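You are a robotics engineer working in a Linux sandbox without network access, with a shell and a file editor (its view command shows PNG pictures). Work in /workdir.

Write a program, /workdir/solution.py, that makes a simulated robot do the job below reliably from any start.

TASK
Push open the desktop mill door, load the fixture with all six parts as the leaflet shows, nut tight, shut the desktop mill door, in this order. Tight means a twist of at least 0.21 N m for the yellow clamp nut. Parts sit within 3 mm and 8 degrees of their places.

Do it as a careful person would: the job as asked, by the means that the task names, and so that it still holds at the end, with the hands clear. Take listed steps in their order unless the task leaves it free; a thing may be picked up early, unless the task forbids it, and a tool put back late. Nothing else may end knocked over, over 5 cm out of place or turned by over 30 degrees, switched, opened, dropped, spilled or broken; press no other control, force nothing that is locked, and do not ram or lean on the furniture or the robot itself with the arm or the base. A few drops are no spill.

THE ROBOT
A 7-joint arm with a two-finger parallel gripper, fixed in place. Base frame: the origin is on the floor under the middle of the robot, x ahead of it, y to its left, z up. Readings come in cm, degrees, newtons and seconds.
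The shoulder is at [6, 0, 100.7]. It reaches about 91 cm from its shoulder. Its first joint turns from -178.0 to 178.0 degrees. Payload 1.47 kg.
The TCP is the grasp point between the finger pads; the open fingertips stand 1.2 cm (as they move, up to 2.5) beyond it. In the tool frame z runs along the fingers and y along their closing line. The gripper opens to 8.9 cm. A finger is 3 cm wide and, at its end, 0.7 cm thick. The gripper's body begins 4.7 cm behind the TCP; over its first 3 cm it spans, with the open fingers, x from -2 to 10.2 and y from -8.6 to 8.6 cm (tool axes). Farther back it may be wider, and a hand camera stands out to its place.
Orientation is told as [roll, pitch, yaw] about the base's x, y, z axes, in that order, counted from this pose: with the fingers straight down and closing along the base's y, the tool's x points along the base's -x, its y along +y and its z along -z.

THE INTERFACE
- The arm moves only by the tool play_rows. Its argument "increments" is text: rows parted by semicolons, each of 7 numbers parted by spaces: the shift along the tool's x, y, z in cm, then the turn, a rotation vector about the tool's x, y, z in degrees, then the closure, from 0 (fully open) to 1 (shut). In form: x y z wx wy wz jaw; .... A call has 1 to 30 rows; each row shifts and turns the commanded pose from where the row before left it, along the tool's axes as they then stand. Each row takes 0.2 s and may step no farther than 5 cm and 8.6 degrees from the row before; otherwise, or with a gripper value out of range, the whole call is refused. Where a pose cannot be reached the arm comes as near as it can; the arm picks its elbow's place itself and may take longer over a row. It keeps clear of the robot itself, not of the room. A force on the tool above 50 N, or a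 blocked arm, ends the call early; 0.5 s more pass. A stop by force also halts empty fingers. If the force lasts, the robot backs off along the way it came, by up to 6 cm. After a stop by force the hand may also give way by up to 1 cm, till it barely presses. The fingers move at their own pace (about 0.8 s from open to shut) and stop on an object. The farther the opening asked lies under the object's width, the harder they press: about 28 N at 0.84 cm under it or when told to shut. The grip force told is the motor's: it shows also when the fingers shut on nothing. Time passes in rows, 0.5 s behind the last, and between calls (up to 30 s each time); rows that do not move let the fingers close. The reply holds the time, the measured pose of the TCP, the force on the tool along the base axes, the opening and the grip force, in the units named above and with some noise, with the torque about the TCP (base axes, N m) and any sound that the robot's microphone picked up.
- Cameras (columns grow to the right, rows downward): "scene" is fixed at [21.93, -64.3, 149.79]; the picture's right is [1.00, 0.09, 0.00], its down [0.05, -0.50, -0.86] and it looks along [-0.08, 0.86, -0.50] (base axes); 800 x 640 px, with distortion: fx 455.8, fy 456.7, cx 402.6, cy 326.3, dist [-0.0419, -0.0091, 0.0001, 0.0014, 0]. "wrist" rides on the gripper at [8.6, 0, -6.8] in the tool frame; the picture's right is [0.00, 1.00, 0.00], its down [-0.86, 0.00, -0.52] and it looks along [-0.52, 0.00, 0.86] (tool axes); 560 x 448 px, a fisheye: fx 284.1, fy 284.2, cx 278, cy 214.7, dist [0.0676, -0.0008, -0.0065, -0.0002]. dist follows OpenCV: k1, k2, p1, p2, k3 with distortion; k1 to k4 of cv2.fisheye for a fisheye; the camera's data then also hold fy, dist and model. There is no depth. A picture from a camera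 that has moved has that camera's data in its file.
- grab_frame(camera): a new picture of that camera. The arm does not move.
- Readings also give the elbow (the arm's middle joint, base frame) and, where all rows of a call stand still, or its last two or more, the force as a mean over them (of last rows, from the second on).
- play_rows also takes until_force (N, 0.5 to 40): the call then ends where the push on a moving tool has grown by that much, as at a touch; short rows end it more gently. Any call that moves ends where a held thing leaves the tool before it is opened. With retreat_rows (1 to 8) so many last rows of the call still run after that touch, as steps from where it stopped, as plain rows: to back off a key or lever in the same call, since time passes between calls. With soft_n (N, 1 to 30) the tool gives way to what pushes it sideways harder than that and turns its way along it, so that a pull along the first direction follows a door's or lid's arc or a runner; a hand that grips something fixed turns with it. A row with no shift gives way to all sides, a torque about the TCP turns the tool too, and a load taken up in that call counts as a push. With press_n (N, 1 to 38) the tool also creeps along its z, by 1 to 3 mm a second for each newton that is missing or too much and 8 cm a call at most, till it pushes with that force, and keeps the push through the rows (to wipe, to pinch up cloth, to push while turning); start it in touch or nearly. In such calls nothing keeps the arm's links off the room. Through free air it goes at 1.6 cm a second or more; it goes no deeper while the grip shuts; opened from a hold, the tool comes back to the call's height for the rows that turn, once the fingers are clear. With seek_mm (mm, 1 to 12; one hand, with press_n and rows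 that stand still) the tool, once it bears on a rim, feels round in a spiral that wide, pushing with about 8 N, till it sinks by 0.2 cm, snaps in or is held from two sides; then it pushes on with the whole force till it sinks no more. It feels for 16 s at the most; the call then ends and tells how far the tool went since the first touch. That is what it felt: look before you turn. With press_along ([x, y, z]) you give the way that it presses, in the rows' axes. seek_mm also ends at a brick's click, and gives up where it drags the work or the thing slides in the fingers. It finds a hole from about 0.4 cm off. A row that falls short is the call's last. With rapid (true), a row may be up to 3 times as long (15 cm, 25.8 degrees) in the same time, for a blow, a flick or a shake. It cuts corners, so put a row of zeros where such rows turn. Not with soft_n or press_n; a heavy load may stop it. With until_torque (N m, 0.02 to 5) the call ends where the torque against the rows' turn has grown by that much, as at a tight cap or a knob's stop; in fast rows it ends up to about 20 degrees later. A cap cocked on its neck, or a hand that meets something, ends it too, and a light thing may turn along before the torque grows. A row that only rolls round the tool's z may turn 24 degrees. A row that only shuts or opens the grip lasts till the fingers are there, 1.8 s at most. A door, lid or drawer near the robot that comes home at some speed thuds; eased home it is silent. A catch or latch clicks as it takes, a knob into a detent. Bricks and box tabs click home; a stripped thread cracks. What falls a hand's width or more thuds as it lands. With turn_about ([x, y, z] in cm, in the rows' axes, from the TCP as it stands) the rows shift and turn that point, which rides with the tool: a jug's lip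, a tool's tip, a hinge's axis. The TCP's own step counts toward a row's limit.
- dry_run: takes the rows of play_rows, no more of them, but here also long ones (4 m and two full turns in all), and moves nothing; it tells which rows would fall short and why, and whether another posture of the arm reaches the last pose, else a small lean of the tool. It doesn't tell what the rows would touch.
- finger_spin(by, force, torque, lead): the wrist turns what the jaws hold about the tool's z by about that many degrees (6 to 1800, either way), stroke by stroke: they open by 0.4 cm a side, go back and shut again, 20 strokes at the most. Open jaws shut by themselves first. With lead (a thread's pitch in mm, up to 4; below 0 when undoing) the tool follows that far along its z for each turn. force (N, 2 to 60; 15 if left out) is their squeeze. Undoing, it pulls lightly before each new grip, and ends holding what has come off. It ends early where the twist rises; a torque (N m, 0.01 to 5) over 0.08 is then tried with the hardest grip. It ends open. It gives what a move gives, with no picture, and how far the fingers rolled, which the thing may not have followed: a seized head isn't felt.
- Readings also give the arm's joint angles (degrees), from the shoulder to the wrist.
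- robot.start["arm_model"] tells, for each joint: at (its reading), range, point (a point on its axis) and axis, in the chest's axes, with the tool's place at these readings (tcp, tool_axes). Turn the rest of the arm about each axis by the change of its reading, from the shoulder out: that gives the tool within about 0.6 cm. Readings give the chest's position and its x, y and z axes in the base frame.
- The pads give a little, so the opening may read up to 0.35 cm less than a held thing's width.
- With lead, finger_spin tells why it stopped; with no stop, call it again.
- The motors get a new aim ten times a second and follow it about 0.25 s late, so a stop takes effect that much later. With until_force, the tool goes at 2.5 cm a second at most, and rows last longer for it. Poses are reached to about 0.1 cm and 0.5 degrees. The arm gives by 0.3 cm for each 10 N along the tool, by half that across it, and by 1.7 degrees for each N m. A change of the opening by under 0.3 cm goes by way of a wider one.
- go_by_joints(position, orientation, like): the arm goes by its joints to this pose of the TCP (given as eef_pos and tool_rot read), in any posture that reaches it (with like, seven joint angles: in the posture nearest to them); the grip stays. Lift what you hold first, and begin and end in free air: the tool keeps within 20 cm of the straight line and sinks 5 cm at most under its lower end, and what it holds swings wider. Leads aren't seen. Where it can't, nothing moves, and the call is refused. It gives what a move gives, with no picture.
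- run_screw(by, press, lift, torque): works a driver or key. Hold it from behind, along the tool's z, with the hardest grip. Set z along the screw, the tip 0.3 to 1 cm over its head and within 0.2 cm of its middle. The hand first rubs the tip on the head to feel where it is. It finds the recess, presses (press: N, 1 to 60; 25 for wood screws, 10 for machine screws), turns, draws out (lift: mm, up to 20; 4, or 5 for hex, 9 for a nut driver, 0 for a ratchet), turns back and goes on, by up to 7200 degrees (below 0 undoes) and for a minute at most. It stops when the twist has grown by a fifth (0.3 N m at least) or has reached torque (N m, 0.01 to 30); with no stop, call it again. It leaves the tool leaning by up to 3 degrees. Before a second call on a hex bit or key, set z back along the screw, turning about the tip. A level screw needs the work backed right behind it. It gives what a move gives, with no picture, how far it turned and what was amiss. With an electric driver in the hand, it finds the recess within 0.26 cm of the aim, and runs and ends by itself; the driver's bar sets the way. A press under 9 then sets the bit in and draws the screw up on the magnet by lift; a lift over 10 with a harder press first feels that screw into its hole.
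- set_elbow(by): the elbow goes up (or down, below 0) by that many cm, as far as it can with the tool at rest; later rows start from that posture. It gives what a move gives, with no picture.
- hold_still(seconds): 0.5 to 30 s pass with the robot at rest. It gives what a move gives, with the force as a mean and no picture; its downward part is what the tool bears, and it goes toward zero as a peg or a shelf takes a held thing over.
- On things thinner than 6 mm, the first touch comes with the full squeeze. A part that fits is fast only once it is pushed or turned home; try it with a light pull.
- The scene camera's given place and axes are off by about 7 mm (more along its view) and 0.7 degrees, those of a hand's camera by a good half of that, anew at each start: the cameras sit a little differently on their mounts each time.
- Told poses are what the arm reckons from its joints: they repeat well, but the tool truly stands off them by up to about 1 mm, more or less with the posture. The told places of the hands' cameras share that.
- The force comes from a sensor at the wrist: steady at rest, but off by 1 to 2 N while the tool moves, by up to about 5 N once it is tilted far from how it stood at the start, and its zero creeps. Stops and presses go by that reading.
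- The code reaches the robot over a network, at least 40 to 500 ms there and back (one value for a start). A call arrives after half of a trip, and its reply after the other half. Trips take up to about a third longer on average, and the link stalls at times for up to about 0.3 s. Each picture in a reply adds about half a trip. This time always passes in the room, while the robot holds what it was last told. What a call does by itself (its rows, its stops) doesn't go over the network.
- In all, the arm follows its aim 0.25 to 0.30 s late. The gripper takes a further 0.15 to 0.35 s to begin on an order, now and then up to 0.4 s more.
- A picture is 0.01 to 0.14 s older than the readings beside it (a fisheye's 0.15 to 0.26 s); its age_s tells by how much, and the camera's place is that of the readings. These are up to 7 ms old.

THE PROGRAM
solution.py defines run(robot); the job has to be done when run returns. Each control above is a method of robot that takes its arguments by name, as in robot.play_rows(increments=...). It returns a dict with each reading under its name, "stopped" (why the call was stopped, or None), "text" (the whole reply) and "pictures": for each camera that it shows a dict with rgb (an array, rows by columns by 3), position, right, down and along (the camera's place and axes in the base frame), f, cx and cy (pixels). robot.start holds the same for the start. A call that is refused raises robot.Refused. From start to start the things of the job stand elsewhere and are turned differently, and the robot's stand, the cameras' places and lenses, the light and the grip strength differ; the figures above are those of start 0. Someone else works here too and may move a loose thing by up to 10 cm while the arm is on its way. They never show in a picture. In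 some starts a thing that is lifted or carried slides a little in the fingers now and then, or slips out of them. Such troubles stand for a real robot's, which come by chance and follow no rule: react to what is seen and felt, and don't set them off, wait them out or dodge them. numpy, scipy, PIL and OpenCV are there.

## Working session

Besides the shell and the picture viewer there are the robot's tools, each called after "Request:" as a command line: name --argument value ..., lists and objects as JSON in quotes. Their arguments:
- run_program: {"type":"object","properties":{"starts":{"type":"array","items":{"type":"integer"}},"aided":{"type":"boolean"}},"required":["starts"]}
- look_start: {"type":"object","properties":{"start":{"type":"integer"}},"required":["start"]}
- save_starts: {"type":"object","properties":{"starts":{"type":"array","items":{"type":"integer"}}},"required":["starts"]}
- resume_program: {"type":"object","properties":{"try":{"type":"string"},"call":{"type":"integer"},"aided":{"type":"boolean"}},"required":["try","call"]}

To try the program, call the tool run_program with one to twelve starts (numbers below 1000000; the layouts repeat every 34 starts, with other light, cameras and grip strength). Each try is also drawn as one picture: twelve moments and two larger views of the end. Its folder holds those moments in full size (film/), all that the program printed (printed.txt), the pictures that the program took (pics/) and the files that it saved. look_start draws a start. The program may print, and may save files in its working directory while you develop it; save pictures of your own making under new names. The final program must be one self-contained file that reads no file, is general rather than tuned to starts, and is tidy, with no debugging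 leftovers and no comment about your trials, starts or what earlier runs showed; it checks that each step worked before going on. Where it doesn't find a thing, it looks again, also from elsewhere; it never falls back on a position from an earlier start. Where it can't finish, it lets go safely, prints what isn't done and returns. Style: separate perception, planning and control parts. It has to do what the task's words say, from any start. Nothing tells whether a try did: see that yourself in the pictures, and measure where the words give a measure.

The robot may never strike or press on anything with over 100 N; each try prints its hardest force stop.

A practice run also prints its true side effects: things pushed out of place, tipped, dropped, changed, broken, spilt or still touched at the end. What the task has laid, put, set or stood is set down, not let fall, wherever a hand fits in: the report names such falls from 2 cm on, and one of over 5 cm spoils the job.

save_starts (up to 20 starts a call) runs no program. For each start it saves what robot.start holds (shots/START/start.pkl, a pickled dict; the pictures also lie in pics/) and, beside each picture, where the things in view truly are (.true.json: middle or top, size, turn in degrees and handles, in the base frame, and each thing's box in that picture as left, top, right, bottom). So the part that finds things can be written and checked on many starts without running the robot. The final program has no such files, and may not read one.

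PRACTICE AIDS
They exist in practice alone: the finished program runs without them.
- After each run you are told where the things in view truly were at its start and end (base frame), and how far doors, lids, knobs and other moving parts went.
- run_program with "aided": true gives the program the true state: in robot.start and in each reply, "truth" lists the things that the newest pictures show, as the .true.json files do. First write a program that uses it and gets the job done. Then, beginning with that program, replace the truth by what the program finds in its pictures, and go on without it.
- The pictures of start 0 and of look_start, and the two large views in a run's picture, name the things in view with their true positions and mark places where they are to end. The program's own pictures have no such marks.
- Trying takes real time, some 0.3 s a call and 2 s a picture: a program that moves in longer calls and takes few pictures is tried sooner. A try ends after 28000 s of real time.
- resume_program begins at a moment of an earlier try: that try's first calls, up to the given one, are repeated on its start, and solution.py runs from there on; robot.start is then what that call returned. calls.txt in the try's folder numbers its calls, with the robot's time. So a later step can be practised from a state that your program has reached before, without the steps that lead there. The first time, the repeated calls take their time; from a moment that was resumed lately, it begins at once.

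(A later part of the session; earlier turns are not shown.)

View /workdir/dev/a.png

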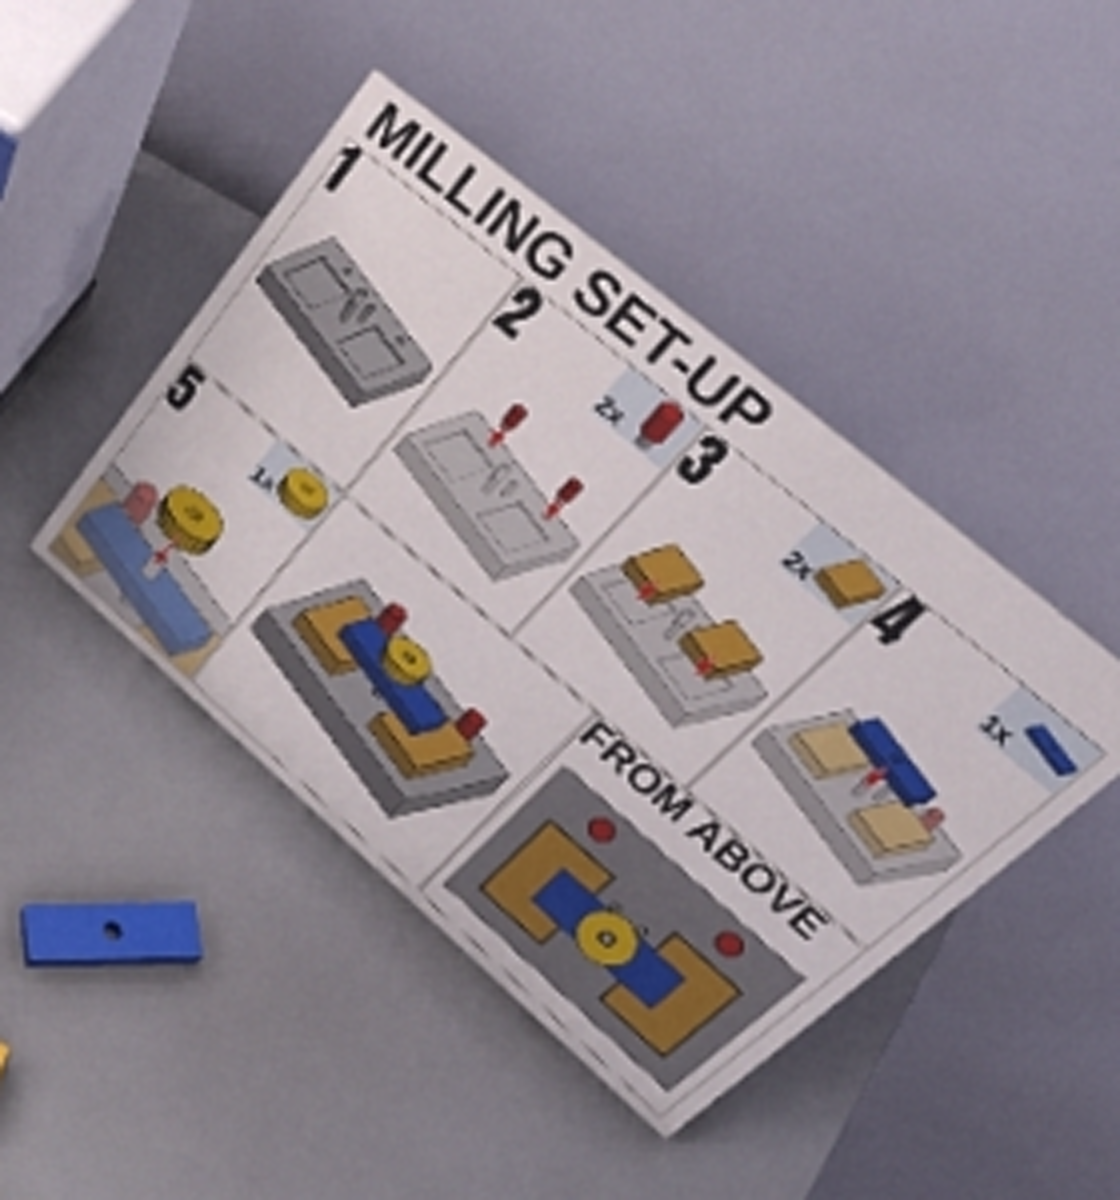

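View /workdir/dev/b.png

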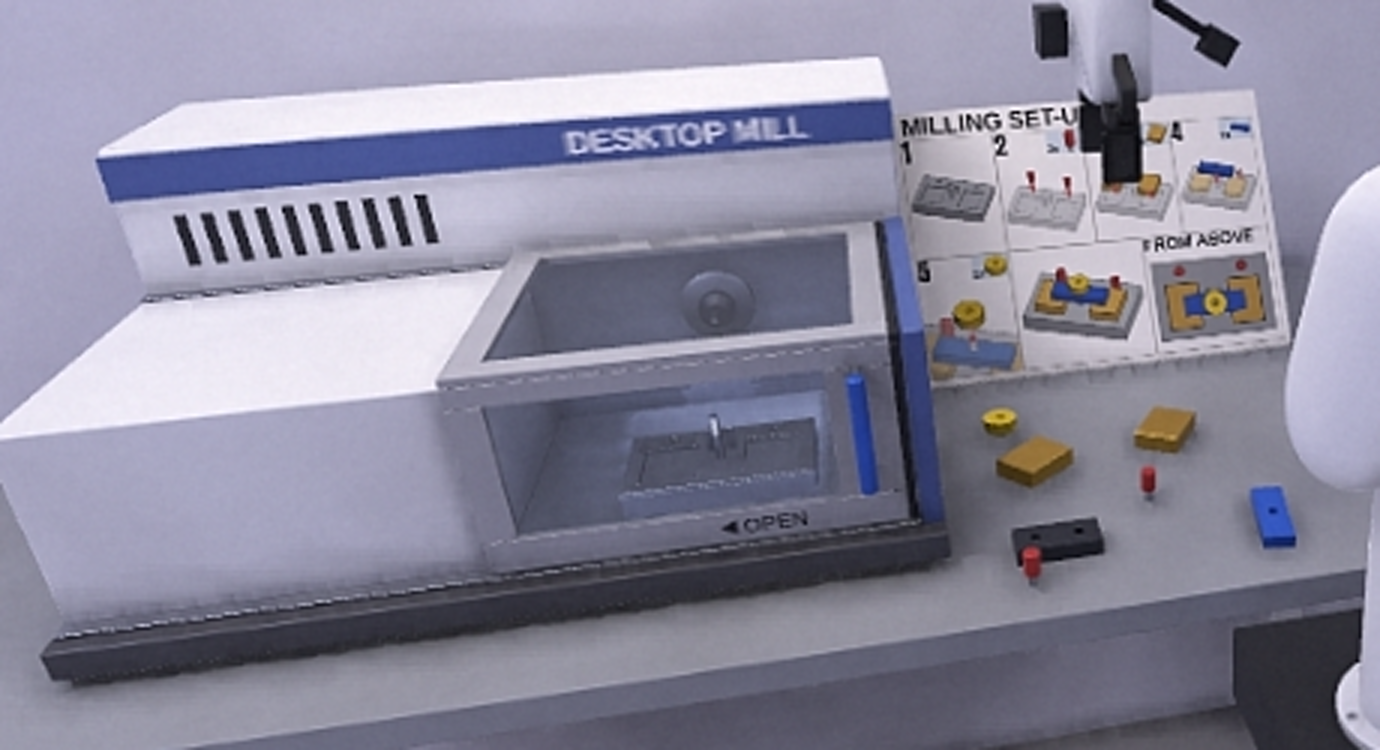

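View /workdir/dev/c.png

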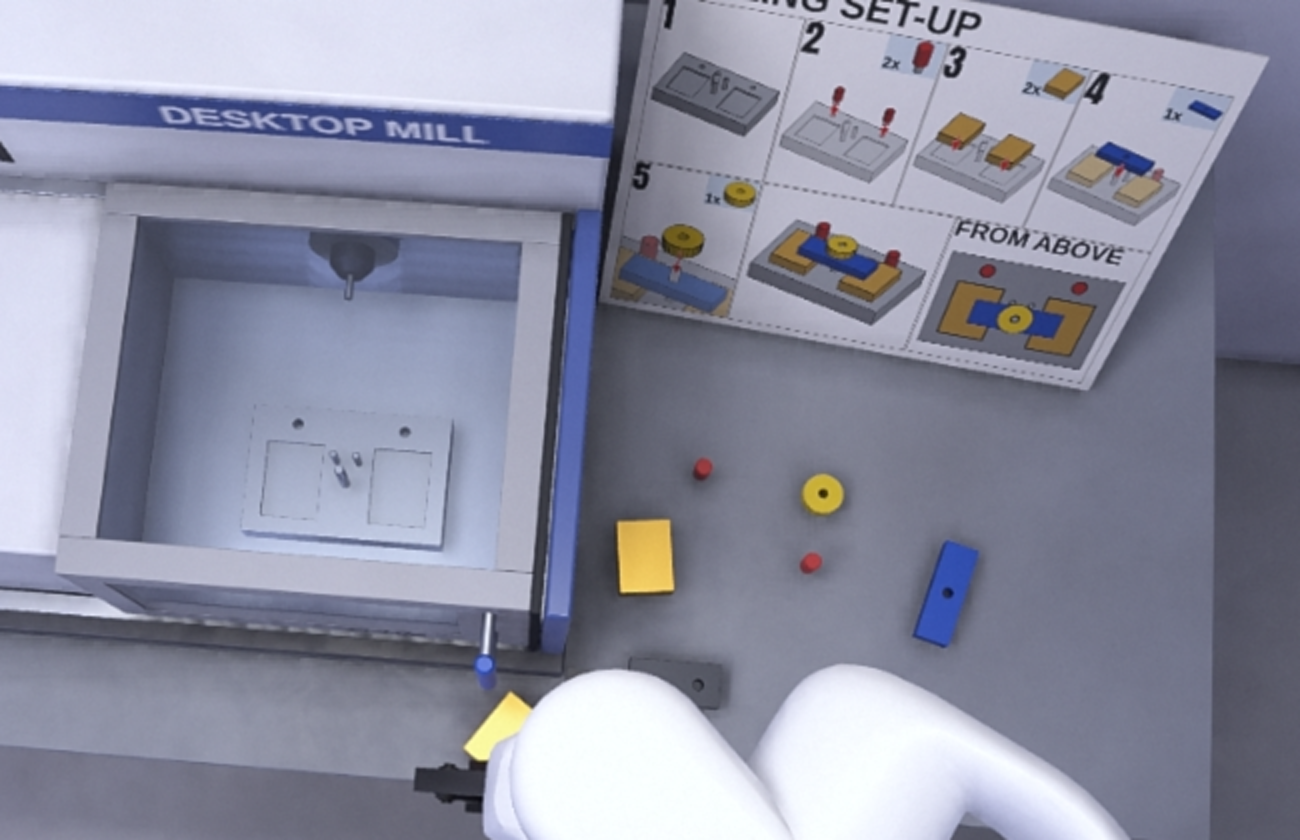

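```bash
cd /workdir; cat > dev/lay.py <<'E'
import pickle,json,numpy as np,cv2
def truth(s):
    T={}
    for c in ('scene','wrist'):
        for t in json.load(open(f'/workdir/shots/{s}/pics/000_{c}.true.json'))['things']:
            T[(t['name'],tuple(t['centre']))]=t
    return list(T.values())
def millpose(T):
    d=[t for t in T if 'door' in t['name']][0]
    a=np.arctan2(d['axis'][1],d['axis'][0])-np.pi/2
    return np.array(d['centre'][:2]),a
if __name__=='__main__':
    im=np.full((900,1000,3),255,np.uint8)
    P=lambda p:(int(200-p[1]*9),int(330-p[0]*9))
    for g in range(-80,41,10):
        cv2.line(im,P((g,-90)),P((g,30)),(220,220,220));cv2.line(im,P((-70,g)),P((40,g)),(220,220,220))
        cv2.putText(im,str(g),P((g,22)),0,.4,(0,0,0));cv2.putText(im,str(g),P((35,g)),0,.4,(0,0,0))
    col={'pin':(0,0,255),'blank':(0,140,220),'bar':(255,0,0),'nut':(0,200,200),'holder':(0,0,0),'leaflet':(0,160,0)}
    for s in range(34):
        T=truth(s);o,a=millpose(T);R=np.array([[np.cos(a),-np.sin(a)],[np.sin(a),np.cos(a)]])
        sh=R.T@(np.array([6,0])-o);cv2.circle(im,P(sh),4,(255,0,255),-1);cv2.putText(im,str(s),P(sh+[0,-.5-(s%3)*1.5]),0,.35,(0,0,0))
        for t in T:
            if 'door' in t['name']:continue
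            c=R.T@(np.array(t['centre'][:2])-o);y=np.radians(t['yaw'])-a;Q=np.array([[np.cos(y),-np.sin(y)],[np.sin(y),np.cos(y)]])
            n=t['name'].split()[-1]
            if n in('pin','nut'):cv2.circle(im,P(c),int(t['size'][0]*4.5),col[n],1)
            else:cv2.polylines(im,[np.array([P(c+Q@(np.array(k)*t['size'][:2])/2) for k in((1,1),(1,-1),(-1,-1),(-1,1))])],True,col[n],1)
            if n not in('holder','leaflet'):cv2.putText(im,str(s),P(c+[-.4,.6]),0,.3,col[n])
    cv2.imwrite('dev/a.png',im)
E
python3 dev/lay.py
cat > dev/lib0.py <<'E'
import numpy as np, pickle, time
from scipy.spatial.transform import Rotation as Rot
R0=np.diag([-1.,1.,-1.])
def ori(yaw=0,pitch=0,roll=0):
    return Rot.from_euler('xyz',[roll,pitch,yaw],degrees=True).as_matrix()@R0
class Arm:
    def __init__(s,robot):
        s.r=robot;s.log=[];s.jaw=0.;s.take(robot.start,'start');s.sync()
    def sync(s): s.cp=s.p.copy();s.cR=s.R.copy()
    def take(s,d,tag):
        s.last=d;s.p=np.array(d['eef_pos']);r=d['tool_rot'];s.R=ori(r[2],r[1],r[0])
        s.log.append((tag,d));print(tag,'t',d['time_s'],d['eef_pos'],d['tool_rot'],'F',d['force'],'T',d['wrist_torque'],'o',d['opening'],d['finger_force'],'q',d['joint angles'],d['stopped'],list(d.get('pictures',{}) or {}),{k:v for k,v in d.items() if k not in ('time_s','eef_pos','tool_rot','force','wrist_torque','opening','finger_force','joint angles','stopped','pictures','text','elbow','chest position','chest axes','arm_model','truth')})
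        return d
    def play(s,rows,tag='rows',**k):
        return s.take(s.r.play_rows(increments=';'.join(' '.join('%.4f'%v for v in r) for r in rows),**k),tag)
    def move(s,p,R=None,step=3.,turn=7.,tail=0,**k):
        p=np.array(p,float);R=s.cR if R is None else R
        w=Rot.from_matrix(s.cR.T@R).as_rotvec(degrees=True);d=p-s.cp
        n=max(1,int(np.ceil(max(np.linalg.norm(d)/step,np.linalg.norm(w)/turn))))
        rows=[];Q=s.cR.copy();dQ=Rot.from_rotvec(w/n,degrees=True).as_matrix()
        for i in range(n):
            rows.append([*(Q.T@d/n),*(w/n),s.jaw]);Q=Q@dQ
        rows+=[[0]*6+[s.jaw]]*tail
        for i in range(0,len(rows),30):
            o=s.play(rows[i:i+30],'move %s'%np.round(p,2),**k)
            if o['stopped']: s.sync();return o
        s.cp=p;s.cR=R
        return o
    def grip(s,w):
        s.jaw=float(np.clip(1-w/8.9,0,1));return s.play([[0]*6+[s.jaw]],'grip %.2f'%w)
    def pic(s,c='wrist'):
        return s.take(s.r.grab_frame(camera=c),'pic')
    def save(s):
        pickle.dump([(t,dict(d)) for t,d in s.log],open('log.pkl','wb'))
E
cat > dev/e1.py <<'E'
def run(robot):
    a=Arm(robot)
    try:
        print([m for m in dir(robot) if not m.startswith('_')])
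        o=a.move([38,20,110],ori(0));print(o['text']);o=a.pic();print(o['text'])
        for p,R in (([38,16,92],ori(0)),([46,18,92],ori(0)),([36,12,86],ori(0)),([42,16,92],ori(-60)),([40,14,92],ori(-120)),([38,16,92],ori(-175)),([38,14,92],ori(-120,20)),([40,16,92],ori(-40,-20)),([40,18,90],ori(0,20)),([39.5,21.6,81],ori(0))):
            a.move(p,R,tail=2);a.pic()
        a.move([38,5,85],ori(-20),tail=2);a.pic()
        for w in (7,6,4.4,3.2,2.8,1.4,0):
            a.grip(w);a.play([[0]*6+[a.jaw]]*2);a.pic()
        a.grip(8.9)
        a.move([30,20,105],ori(0));a.move([28,37,105],ori(0),tail=2);a.pic()
        a.move([20,40,100],ori(0,-20),tail=2);a.pic()
        a.move([22,55,108],ori(0,-20),tail=2);a.pic()
        print(robot.dry_run(increments='0 30 0 0 0 0 0;0 0 0 0 0 -90 0'))
    finally: a.save()
E
cat dev/lib0.py dev/e1.py > solution.py
```

```text
(no output)
```

View /workdir/dev/a.png

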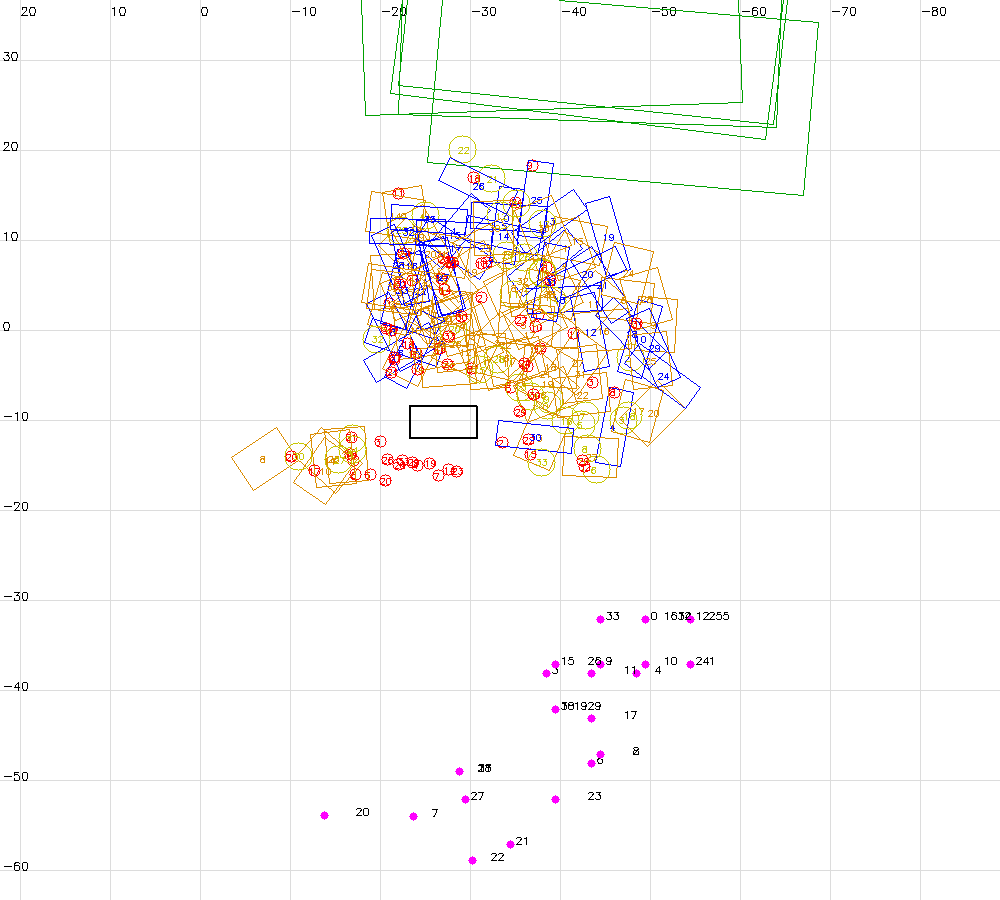

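Request:
run_program --starts '[0]' --aided true

```text
start 0: the program crashed; ended at 2 s after 2 calls; force stops 0; side effects: none; picture: runs/004_start0/film.png
truly, at the start (base frame, cm): desktop mill door middle [38.2, 49.5, 91.0], slid to 0.0 (shut 0.0, open 31.0); red stop pin middle [41.2, 28.4, 75.6], turned 164.0 degrees; red stop pin middle [34.9, 27.9, 75.6], turned -117.0 degrees; brass blank middle [50.9, 26.6, 74.9], turned 99.0 degrees; brass blank middle [39.5, 21.6, 74.9], turned 86.0 degrees; blue clamp bar middle [50.7, 15.2, 74.6], turned 87.0 degrees; yellow clamp nut middle [29.8, 10.9, 74.9], turned 10.0 degrees; stop pin holder middle [28.0, 22.5, 74.8], turned -90.0 degrees
truly, at the end (base frame, cm): desktop mill door middle [38.2, 49.5, 91.0], slid to 0.0 (shut 0.0, open 31.0); red stop pin middle [41.2, 28.4, 75.6], turned 164.0 degrees; red stop pin middle [34.9, 27.9, 75.6], turned -117.0 degrees; brass blank middle [50.9, 26.6, 74.9], turned 99.0 degrees; brass blank middle [39.5, 21.6, 74.9], turned 86.0 degrees; blue clamp bar middle [50.7, 15.2, 74.6], turned 87.0 degrees; yellow clamp nut middle [29.8, 10.9, 74.9], turned 10.0 degrees; stop pin holder middle [28.0, 22.5, 74.8], turned -90.0 degrees; leaflet middle [69.7, 2.9, 87.3], turned -93.0 degrees
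truly, parts that move: desktop mill door slides from 0 (shut) to 310 (open) mm: 0 at the start, 0 to 0 on the way, 0 at the end
start t 0.0 [40.8, 34.45, 105.84] [0.1, 0.0, 0.0] F [0.0, 0.0, 0.0] T [0.0, 0.0, 0.0] o 8.88 0.1 q [43.1, 2.0, 1.6, 99.7, 0.0, 78.4, -135.2] None ['scene', 'wrist'] {}
['Refused', 'start']
move [ 38.  20. 110.] t 1.9 [37.96, 19.92, 109.94] [0.1, 0.0, 0.0] F [0.1, 0.1, 0.4] T [-0.01, 0.02, 0.0] o 8.88 0.0 q [37.4, -19.5, -4.5, 114.8, -1.4, 84.6, -146.7] None [] {"joints allow a turn about the tool's z of": [360.0, -30.0]}
time_s: 1.9
eef_pos: [37.96, 19.92, 109.94]
tool_rot: [0.1, 0.0, 0.0]
force: [0.1, 0.1, 0.4]
wrist_torque: [-0.01, 0.02, 0.0]
opening: 8.88
finger_force: 0.0
joint angles: [37.4, -19.5, -4.5, 114.8, -1.4, 84.6, -146.7]
elbow: [2.39, -3.3, 130.08]
joints allow a turn about the tool's z of: [360.0, -30.0]
chest position: [-0.0, -0.01, 100.71]
chest axes: [[1.0, 0.0, 0.0], [0.0, 1.0, 0.0], [0.0, 0.0, 1.0]]
Traceback (most recent call last):
  File "solution.py", line 39, in run
    o=a.move([38,20,110],ori(0));print(o['text']);o=a.pic();print(o['text'])
                                                    ~~~~~^^
  File "solution.py", line 32, in pic
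    return s.take(s.r.grab_frame(camera=c),'pic')
           ~~~~~~^^^^^^^^^^^^^^^^^^^^^^^^^^^^^^^^
  File "solution.py", line 11, in take
    s.last=d;s.p=np.array(d['eef_pos']);r=d['tool_rot'];s.R=ori(r[2],r[1],r[0])
                          ~^^^^^^^^^^^
KeyError: 'eef_pos'
```

```bash
cd /workdir; python3 - <<'E'
s=open('dev/lib0.py').read()
s=s.replace("""        return s.take(s.r.grab_frame(camera=c),'pic')""","""        d=s.r.grab_frame(camera=c);e=dict(s.last);e.update(d);s.log.append(('pic',e));return d""")
s=s.replace("""'arm_model','truth')})""","""'arm_model','truth',"joints allow a turn about the tool's z of")} or '')""").replace(""",list(d.get('pictures',{}) or {})""","")
open('dev/lib0.py','w').write(s)
E
cat dev/lib0.py dev/e1.py > solution.py
```

```text
(no output)
```

Request:
run_program --starts '[0]' --aided true

```text
start 0: the program ran to its end; ended at 62 s after 54 calls; force stops 0; side effects: none; picture: runs/005_start0/film.png
truly, at the start (base frame, cm): desktop mill door middle [38.2, 49.5, 91.0], slid to 0.0 (shut 0.0, open 31.0); red stop pin middle [41.2, 28.4, 75.6], turned 164.0 degrees; red stop pin middle [34.9, 27.9, 75.6], turned -117.0 degrees; brass blank middle [50.9, 26.6, 74.9], turned 99.0 degrees; brass blank middle [39.5, 21.6, 74.9], turned 86.0 degrees; blue clamp bar middle [50.7, 15.2, 74.6], turned 87.0 degrees; yellow clamp nut middle [29.8, 10.9, 74.9], turned 10.0 degrees; stop pin holder middle [28.0, 22.5, 74.8], turned -90.0 degrees
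truly, at the end (base frame, cm): desktop mill door middle [38.2, 49.5, 91.0], slid to 0.0 (shut 0.0, open 31.0); red stop pin middle [41.2, 28.4, 75.6], turned 164.0 degrees; red stop pin middle [34.9, 27.9, 75.6], turned -117.0 degrees; brass blank middle [50.9, 26.6, 74.9], turned 99.0 degrees; brass blank middle [39.5, 21.6, 74.9], turned 86.0 degrees; blue clamp bar middle [50.7, 15.2, 74.6], turned 87.0 degrees; yellow clamp nut middle [29.8, 10.9, 74.9], turned 10.0 degrees
truly, parts that move: desktop mill door slides from 0 (shut) to 310 (open) mm: 0 at the start, 0 to 0 on the way, 0 at the end
91, 5.02, 85.08] [0.2, -0.1, -20.0] F [0.2, -0.3, 0.3] T [0.04, 0.02, 0.0] o 0.0 22.2 q [31.5, -19.1, -23.7, 155.9, -11.1, 42.0, -142.7] None {'mean force': [0.31, -0.33, 0.39]}
grip 8.90 t 52.1 [37.91, 5.02, 85.08] [0.2, -0.1, -20.0] F [0.2, -0.3, 0.4] T [0.03, 0.03, 0.0] o 8.88 0.0 q [31.5, -19.1, -23.7, 155.9, -11.1, 42.0, -142.7] None {'mean force': [0.28, -0.28, 0.31]}
move [ 30.  20. 105.] t 54.6 [29.93, 20.07, 105.0] [-0.2, 0.1, -0.4] F [0.6, 0.2, 0.0] T [-0.03, 0.08, 0.0] o 8.88 0.1 q [46.2, -32.8, -4.6, 133.0, -2.6, 79.9, -136.9] None 
move [ 28.  37. 105.] t 56.9 [27.98, 37.06, 104.99] [-0.1, 0.2, 0.0] F [0.3, -0.2, 0.4] T [0.03, 0.03, 0.0] o 8.88 0.1 q [51.9, -9.4, 6.8, 113.3, 1.2, 76.2, -121.7] None {'mean force': [0.07, 0.08, 0.52]}
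move [ 20.  40. 100.] t 59.0 [20.01, 40.04, 100.04] [0.1, -19.8, -0.1] F [0.6, -0.1, 0.3] T [0.01, 0.1, 0.01] o 8.88 0.1 q [56.3, -14.2, 21.9, 127.9, -16.0, 61.8, -94.9] None {'mean force': [0.54, -0.01, 0.2]}
move [ 22.  55. 108.] t 61.4 [22.08, 55.07, 107.99] [0.1, -19.8, -0.1] F [0.2, -0.5, -0.1] T [0.07, 0.02, 0.03] o 8.88 0.0 q [60.4, 17.4, 26.4, 80.6, -27.6, 82.9, -91.0] None {'mean force': [0.66, -0.2, 0.58]}
{'stopped': None, 'text': 'would fall short: row 1, 2 (row 1: the arm is stretched; short by 20.4 cm and 0.0 degrees; no clear posture reaches the last pose from here)', 'would fall short': 'row 1, 2 (row 1: the arm is stretched; short by 20.4 cm and 0.0 degrees; no clear posture reaches the last pose from here)', 'truth': [{'name': 'desktop mill door', 'centre': [38.2, 49.5, 91.0], 'handles': [[26.1, 37.3, 88.0]], 'moves': 'slides', 'axis': [0.0, 1.0, 0.0], 'now': 0.0, 'shut_open': [0.0, 31.0]}, {'name': 'red stop pin', 'centre': [41.2, 28.4, 75.6], 'size': [1.4, 1.4, 3.2], 'yaw': 164.0, 'tilt': 0, 'foot_top_z': [74.0, 77.2]}, {'name': 'red stop pin', 'centre': [34.9, 27.9, 75.6], 'size': [1.4, 1.4, 3.2], 'yaw': -117.0, 'tilt': 0, 'foot_top_z': [74.0, 77.2]}, {'name': 'brass blank', 'centre': [50.9, 26.6, 74.9], 'size': [4.4, 6.0, 1.8], 'yaw': 99.0, 'tilt': 0, 'foot_top_z': [74.0, 75.8]}, {'name': 'brass blank', 'centre': [39.5, 21.6, 74.9], 'size': [4.4, 6.0, 1.8], 'yaw': 86.0, 'tilt': 0, 'foot_top_z': [74.0, 75.8]}, {'name': 'blue clamp bar', 'centre': [50.7, 15.2, 74.6], 'size': [8.4, 2.8, 1.2], 'yaw': 87.0, 'tilt': 0, 'foot_top_z': [74.0, 75.2]}, {'name': 'yellow clamp nut', 'centre': [29.8, 10.9, 74.9], 'size': [3.2, 3.2, 1.8], 'yaw': 10.0, 'tilt': 0, 'foot_top_z': [74.0, 75.8]}], 'pictures': {}}
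```

```bash
cd /workdir; ls runs/005_start0 runs/005_start0/pics runs/005_start0/film| head -70 | tr '\n' ' '; grep -E "^(move|grip|rows)" runs/005_start0/printed.txt | cut -c1-200 | sed 's/ T \[[^]]*\]//' | head -28; python3 - <<'E'
import pickle,cv2,numpy as np
L=pickle.load(open('runs/005_start0/log.pkl','rb'))
P=[d['pictures']['wrist'] for t,d in L if t=='pic']
print(len(P))
ims=[p['rgb'][:,:,::-1].copy() for p in P]
for i,im in enumerate(ims):cv2.putText(im,str(i),(5,25),0,0.9,(0,255,0),2)
cv2.imwrite('dev/a.png',np.vstack([np.hstack([ims[j] for j in r]) for r in ((1,3,5),(7,10,11),(14,17,18))]))
cv2.imwrite('dev/b.png',np.vstack([np.hstack([ims[j] for j in r]) for r in ((19,20,21),)]))
E
```

```text
runs/005_start0: calls.txt film film.png log.pkl pics printed.txt solution.py  runs/005_start0/film: 00_0s.png 01_6s.png 02_12s.png 03_18s.png 04_25s.png 05_30s.png 06_35s.png 07_40s.png 08_45s.png 09_50s.png 10_57s.png 11_62s.png  runs/005_start0/pics: 000_scene.json 000_scene.png 000_wrist.json 000_wrist.png 002_wrist.json 002_wrist.png 004_wrist.json 004_wrist.png 007_wrist.json 007_wrist.png 009_wrist.json 009_wrist.png 012_wrist.json 012_wrist.png 014_wrist.json 014_wrist.png 017_wrist.json 017_wrist.png 019_wrist.json 019_wrist.png 022_wrist.json 022_wrist.png 024_wrist.json 024_wrist.png 026_wrist.json 026_wrist.png 029_wrist.json 029_wrist.png 032_wrist.json 032_wrist.png 036_wrist.json 036_wrist.png 039_wrist.json 039_wrist.png 043_wrist.json 043_wrist.png 047_wrist.json 047_wrist.png 050_wrist.json 050_wrist.png 054_wrist.json 054_wrist.png 059_wrist.json 059_wrist.png 061_wrist.json 061_wrist.png move [ 38.  20. 110.] t 1.9 [37.96, 19.92, 109.94] [0.1, 0.0, 0.0] F [0.1, 0.1, 0.4] o 8.88 0.0 q [37.4, -19.5, -4.5, 114.8, -1.4, 84.6, -146.7] None 
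move [38. 16. 92.] t 4.5 [37.95, 15.94, 91.98] [0.0, 0.0, -0.1] F [0.3, 0.1, 0.2] o 8.88 0.0 q [35.3, -18.7, -8.4, 143.8, -3.2, 54.7, -150.8] None {'mean force': [0.49, 0.01, 0.28
move [46. 18. 92.] t 6.4 [45.99, 17.94, 92.03] [0.0, 0.0, -0.1] F [0.1, -0.1, 0.7] o 8.88 0.2 q [34.8, -2.8, -10.5, 128.1, -0.6, 54.6, -155.3] None {'mean force': [0.63, -0.22, 0.2
move [36. 12. 86.] t 8.7 [35.98, 12.0, 86.04] [0.0, 0.0, -0.1] F [0.6, -0.3, 0.0] o 8.88 0.1 q [32.3, -19.4, -10.8, 155.3, -5.1, 43.9, -154.2] None {'mean force': [0.39, -0.19, 0.06
move [42. 16. 92.] t 11.8 [42.0, 15.98, 92.06] [0.1, 0.0, -60.1] F [0.5, -0.2, 0.4] o 8.88 0.1 q [26.1, -11.2, -2.1, 137.0, -0.5, 54.2, -95.5] None {'mean force': [0.32, -0.04, 0.3
move [40. 14. 92.] t 14.8 [39.94, 13.96, 92.02] [0.1, 0.1, -120.0] F [0.7, 0.0, 0.2] o 8.88 0.0 q [18.7, -16.6, 3.5, 142.1, 1.2, 54.4, -38.6] None {'mean force': [0.43, -0.03, 0.2]
move [38. 16. 92.] t 17.7 [37.98, 16.05, 92.03] [0.1, 0.1, -175.0] F [0.1, 0.0, -0.1] o 8.88 0.1 q [12.9, -18.9, 13.2, 143.6, 5.1, 54.9, 17.5] None {'mean force': [0.5, -0.13, 0.18]
move [38. 14. 92.] t 20.8 [37.98, 13.99, 92.02] [-0.2, 19.7, -120.2] F [1.3, -0.2, 0.6] o 8.88 0.1 q [27.5, -31.3, -10.0, 158.7, 12.8, 38.1, -50.7] None {'mean force': [1.44, -0.27
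move [40. 16. 92.] t 24.6 [39.96, 16.06, 92.07] [-0.2, -20.0, -40.1] F [-0.4, 0.3, -0.2] o 8.88 0.0 q [33.8, -18.3, 0.7, 146.0, -25.3, 49.9, -89.2] None {'mean force': [-0.35, -
move [40. 18. 90.] t 27.5 [40.01, 18.01, 90.07] [0.2, 20.2, -0.1] F [0.2, 0.1, 0.2] o 8.88 0.1 q [38.7, 3.1, -15.7, 123.3, 9.1, 72.6, -161.1] None {'mean force': [0.06, 0.03, 0.5
move [39.5 21.6 81. ] t 29.6 [39.48, 21.67, 81.04] [0.2, 0.0, -0.2] F [0.3, -0.3, 0.3] o 8.88 0.1 q [43.3, 2.7, -10.4, 143.2, 1.2, 34.0, -147.8] None {'mean force': [0.56, 0.19, 0.
move [38.  5. 85.] t 32.1 [37.89, 5.0, 85.07] [0.3, -0.1, -20.0] F [0.4, 0.3, 0.2] o 8.88 0.2 q [31.5, -19.1, -23.7, 155.9, -11.1, 42.0, -142.8] None {'mean force': [0.2, -0.36, 
grip 7.00 t 33.5 [37.91, 5.02, 85.08] [0.2, -0.1, -20.0] F [0.4, 0.2, 0.4] o 7.0 0.1 q [31.5, -19.1, -23.7, 155.9, -11.1, 42.0, -142.7] None {'mean force': [0.43, 0.18, 0.23]}
rows t 34.6 [37.91, 5.02, 85.08] [0.2, -0.1, -20.0] F [0.3, 0.2, 0.1] o 7.0 0.0 q [31.5, -19.1, -23.7, 155.9, -11.1, 42.0, -142.7] None {'mean force': [0.42, 0.22, 0.22]}
grip 6.00 t 36.1 [37.91, 5.02, 85.08] [0.2, -0.1, -20.0] F [0.3, 0.1, 0.3] o 6.0 0.0 q [31.5, -19.1, -23.7, 155.9, -11.1, 42.0, -142.7] None {'mean force': [0.42, 0.11, 0.2]}
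rows t 37.2 [37.91, 5.02, 85.08] [0.2, -0.1, -20.0] F [0.5, 0.1, 0.1] o 6.0 0.0 q [31.5, -19.1, -23.7, 155.9, -11.1, 42.0, -142.7] None {'mean force': [0.47, 0.04, 0.2]}
grip 4.40 t 38.6 [37.91, 5.02, 85.08] [0.2, -0.1, -20.0] F [0.4, 0.0, 0.3] o 4.4 0.0 q [31.5, -19.1, -23.7, 155.9, -11.1, 42.0, -142.7] None {'mean force': [0.47, 0.0, 0.2]}
rows t 39.7 [37.91, 5.02, 85.08] [0.2, -0.1, -20.0] F [0.4, -0.2, 0.1] o 4.4 0.0 q [31.5, -19.1, -23.7, 155.9, -11.1, 42.0, -142.7] None {'mean force': [0.42, -0.07, 0.24]}
grip 3.20 t 41.2 [37.91, 5.02, 85.08] [0.2, -0.1, -20.0] F [0.3, -0.2, 0.2] o 3.2 0.0 q [31.5, -19.1, -23.7, 155.9, -11.1, 42.0, -142.7] None {'mean force': [0.36, -0.1, 0.29]}
rows t 42.3 [37.91, 5.02, 85.08] [0.2, -0.1, -20.0] F [0.2, -0.1, 0.4] o 3.2 0.0 q [31.5, -19.1, -23.7, 155.9, -11.1, 42.0, -142.7] None {'mean force': [0.24, -0.13, 0.36]}
grip 2.80 t 43.9 [37.91, 5.02, 85.08] [0.2, -0.1, -20.0] F [0.2, -0.2, 0.5] o 2.81 0.0 q [31.5, -19.1, -23.7, 155.9, -11.1, 42.0, -142.7] None {'mean force': [0.21, -0.2, 0.45]}
rows t 45.0 [37.91, 5.02, 85.08] [0.2, -0.1, -20.0] F [0.3, -0.4, 0.6] o 2.81 0.1 q [31.5, -19.1, -23.7, 155.9, -11.1, 42.0, -142.7] None {'mean force': [0.27, -0.28, 0.51]}
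grip 1.40 t 46.4 [37.91, 5.02, 85.08] [0.2, -0.1, -20.0] F [0.2, -0.3, 0.5] o 1.4 0.0 q [31.5, -19.1, -23.7, 155.9, -11.1, 42.0, -142.7] None {'mean force': [0.32, -0.37, 0.56]}
rows t 47.5 [37.91, 5.02, 85.08] [0.2, -0.1, -20.0] F [0.4, -0.3, 0.5] o 1.4 0.0 q [31.5, -19.1, -23.7, 155.9, -11.1, 42.0, -142.7] None {'mean force': [0.2, -0.34, 0.59]}
grip 0.00 t 49.0 [37.91, 5.02, 85.08] [0.2, -0.1, -20.0] F [0.4, -0.4, 0.4] o 0.0 22.4 q [31.5, -19.1, -23.7, 155.9, -11.1, 42.0, -142.7] None {'mean force': [0.32, -0.31, 0.42]}
rows t 50.1 [37.91, 5.02, 85.08] [0.2, -0.1, -20.0] F [0.2, -0.3, 0.3] o 0.0 22.2 q [31.5, -19.1, -23.7, 155.9, -11.1, 42.0, -142.7] None {'mean force': [0.31, -0.33, 0.39]}
grip 8.90 t 52.1 [37.91, 5.02, 85.08] [0.2, -0.1, -20.0] F [0.2, -0.3, 0.4] o 8.88 0.0 q [31.5, -19.1, -23.7, 155.9, -11.1, 42.0, -142.7] None {'mean force': [0.28, -0.28, 0.31]}
move [ 30.  20. 105.] t 54.6 [29.93, 20.07, 105.0] [-0.2, 0.1, -0.4] F [0.6, 0.2, 0.0] o 8.88 0.1 q [46.2, -32.8, -4.6, 133.0, -2.6, 79.9, -136.9] None 
22
```

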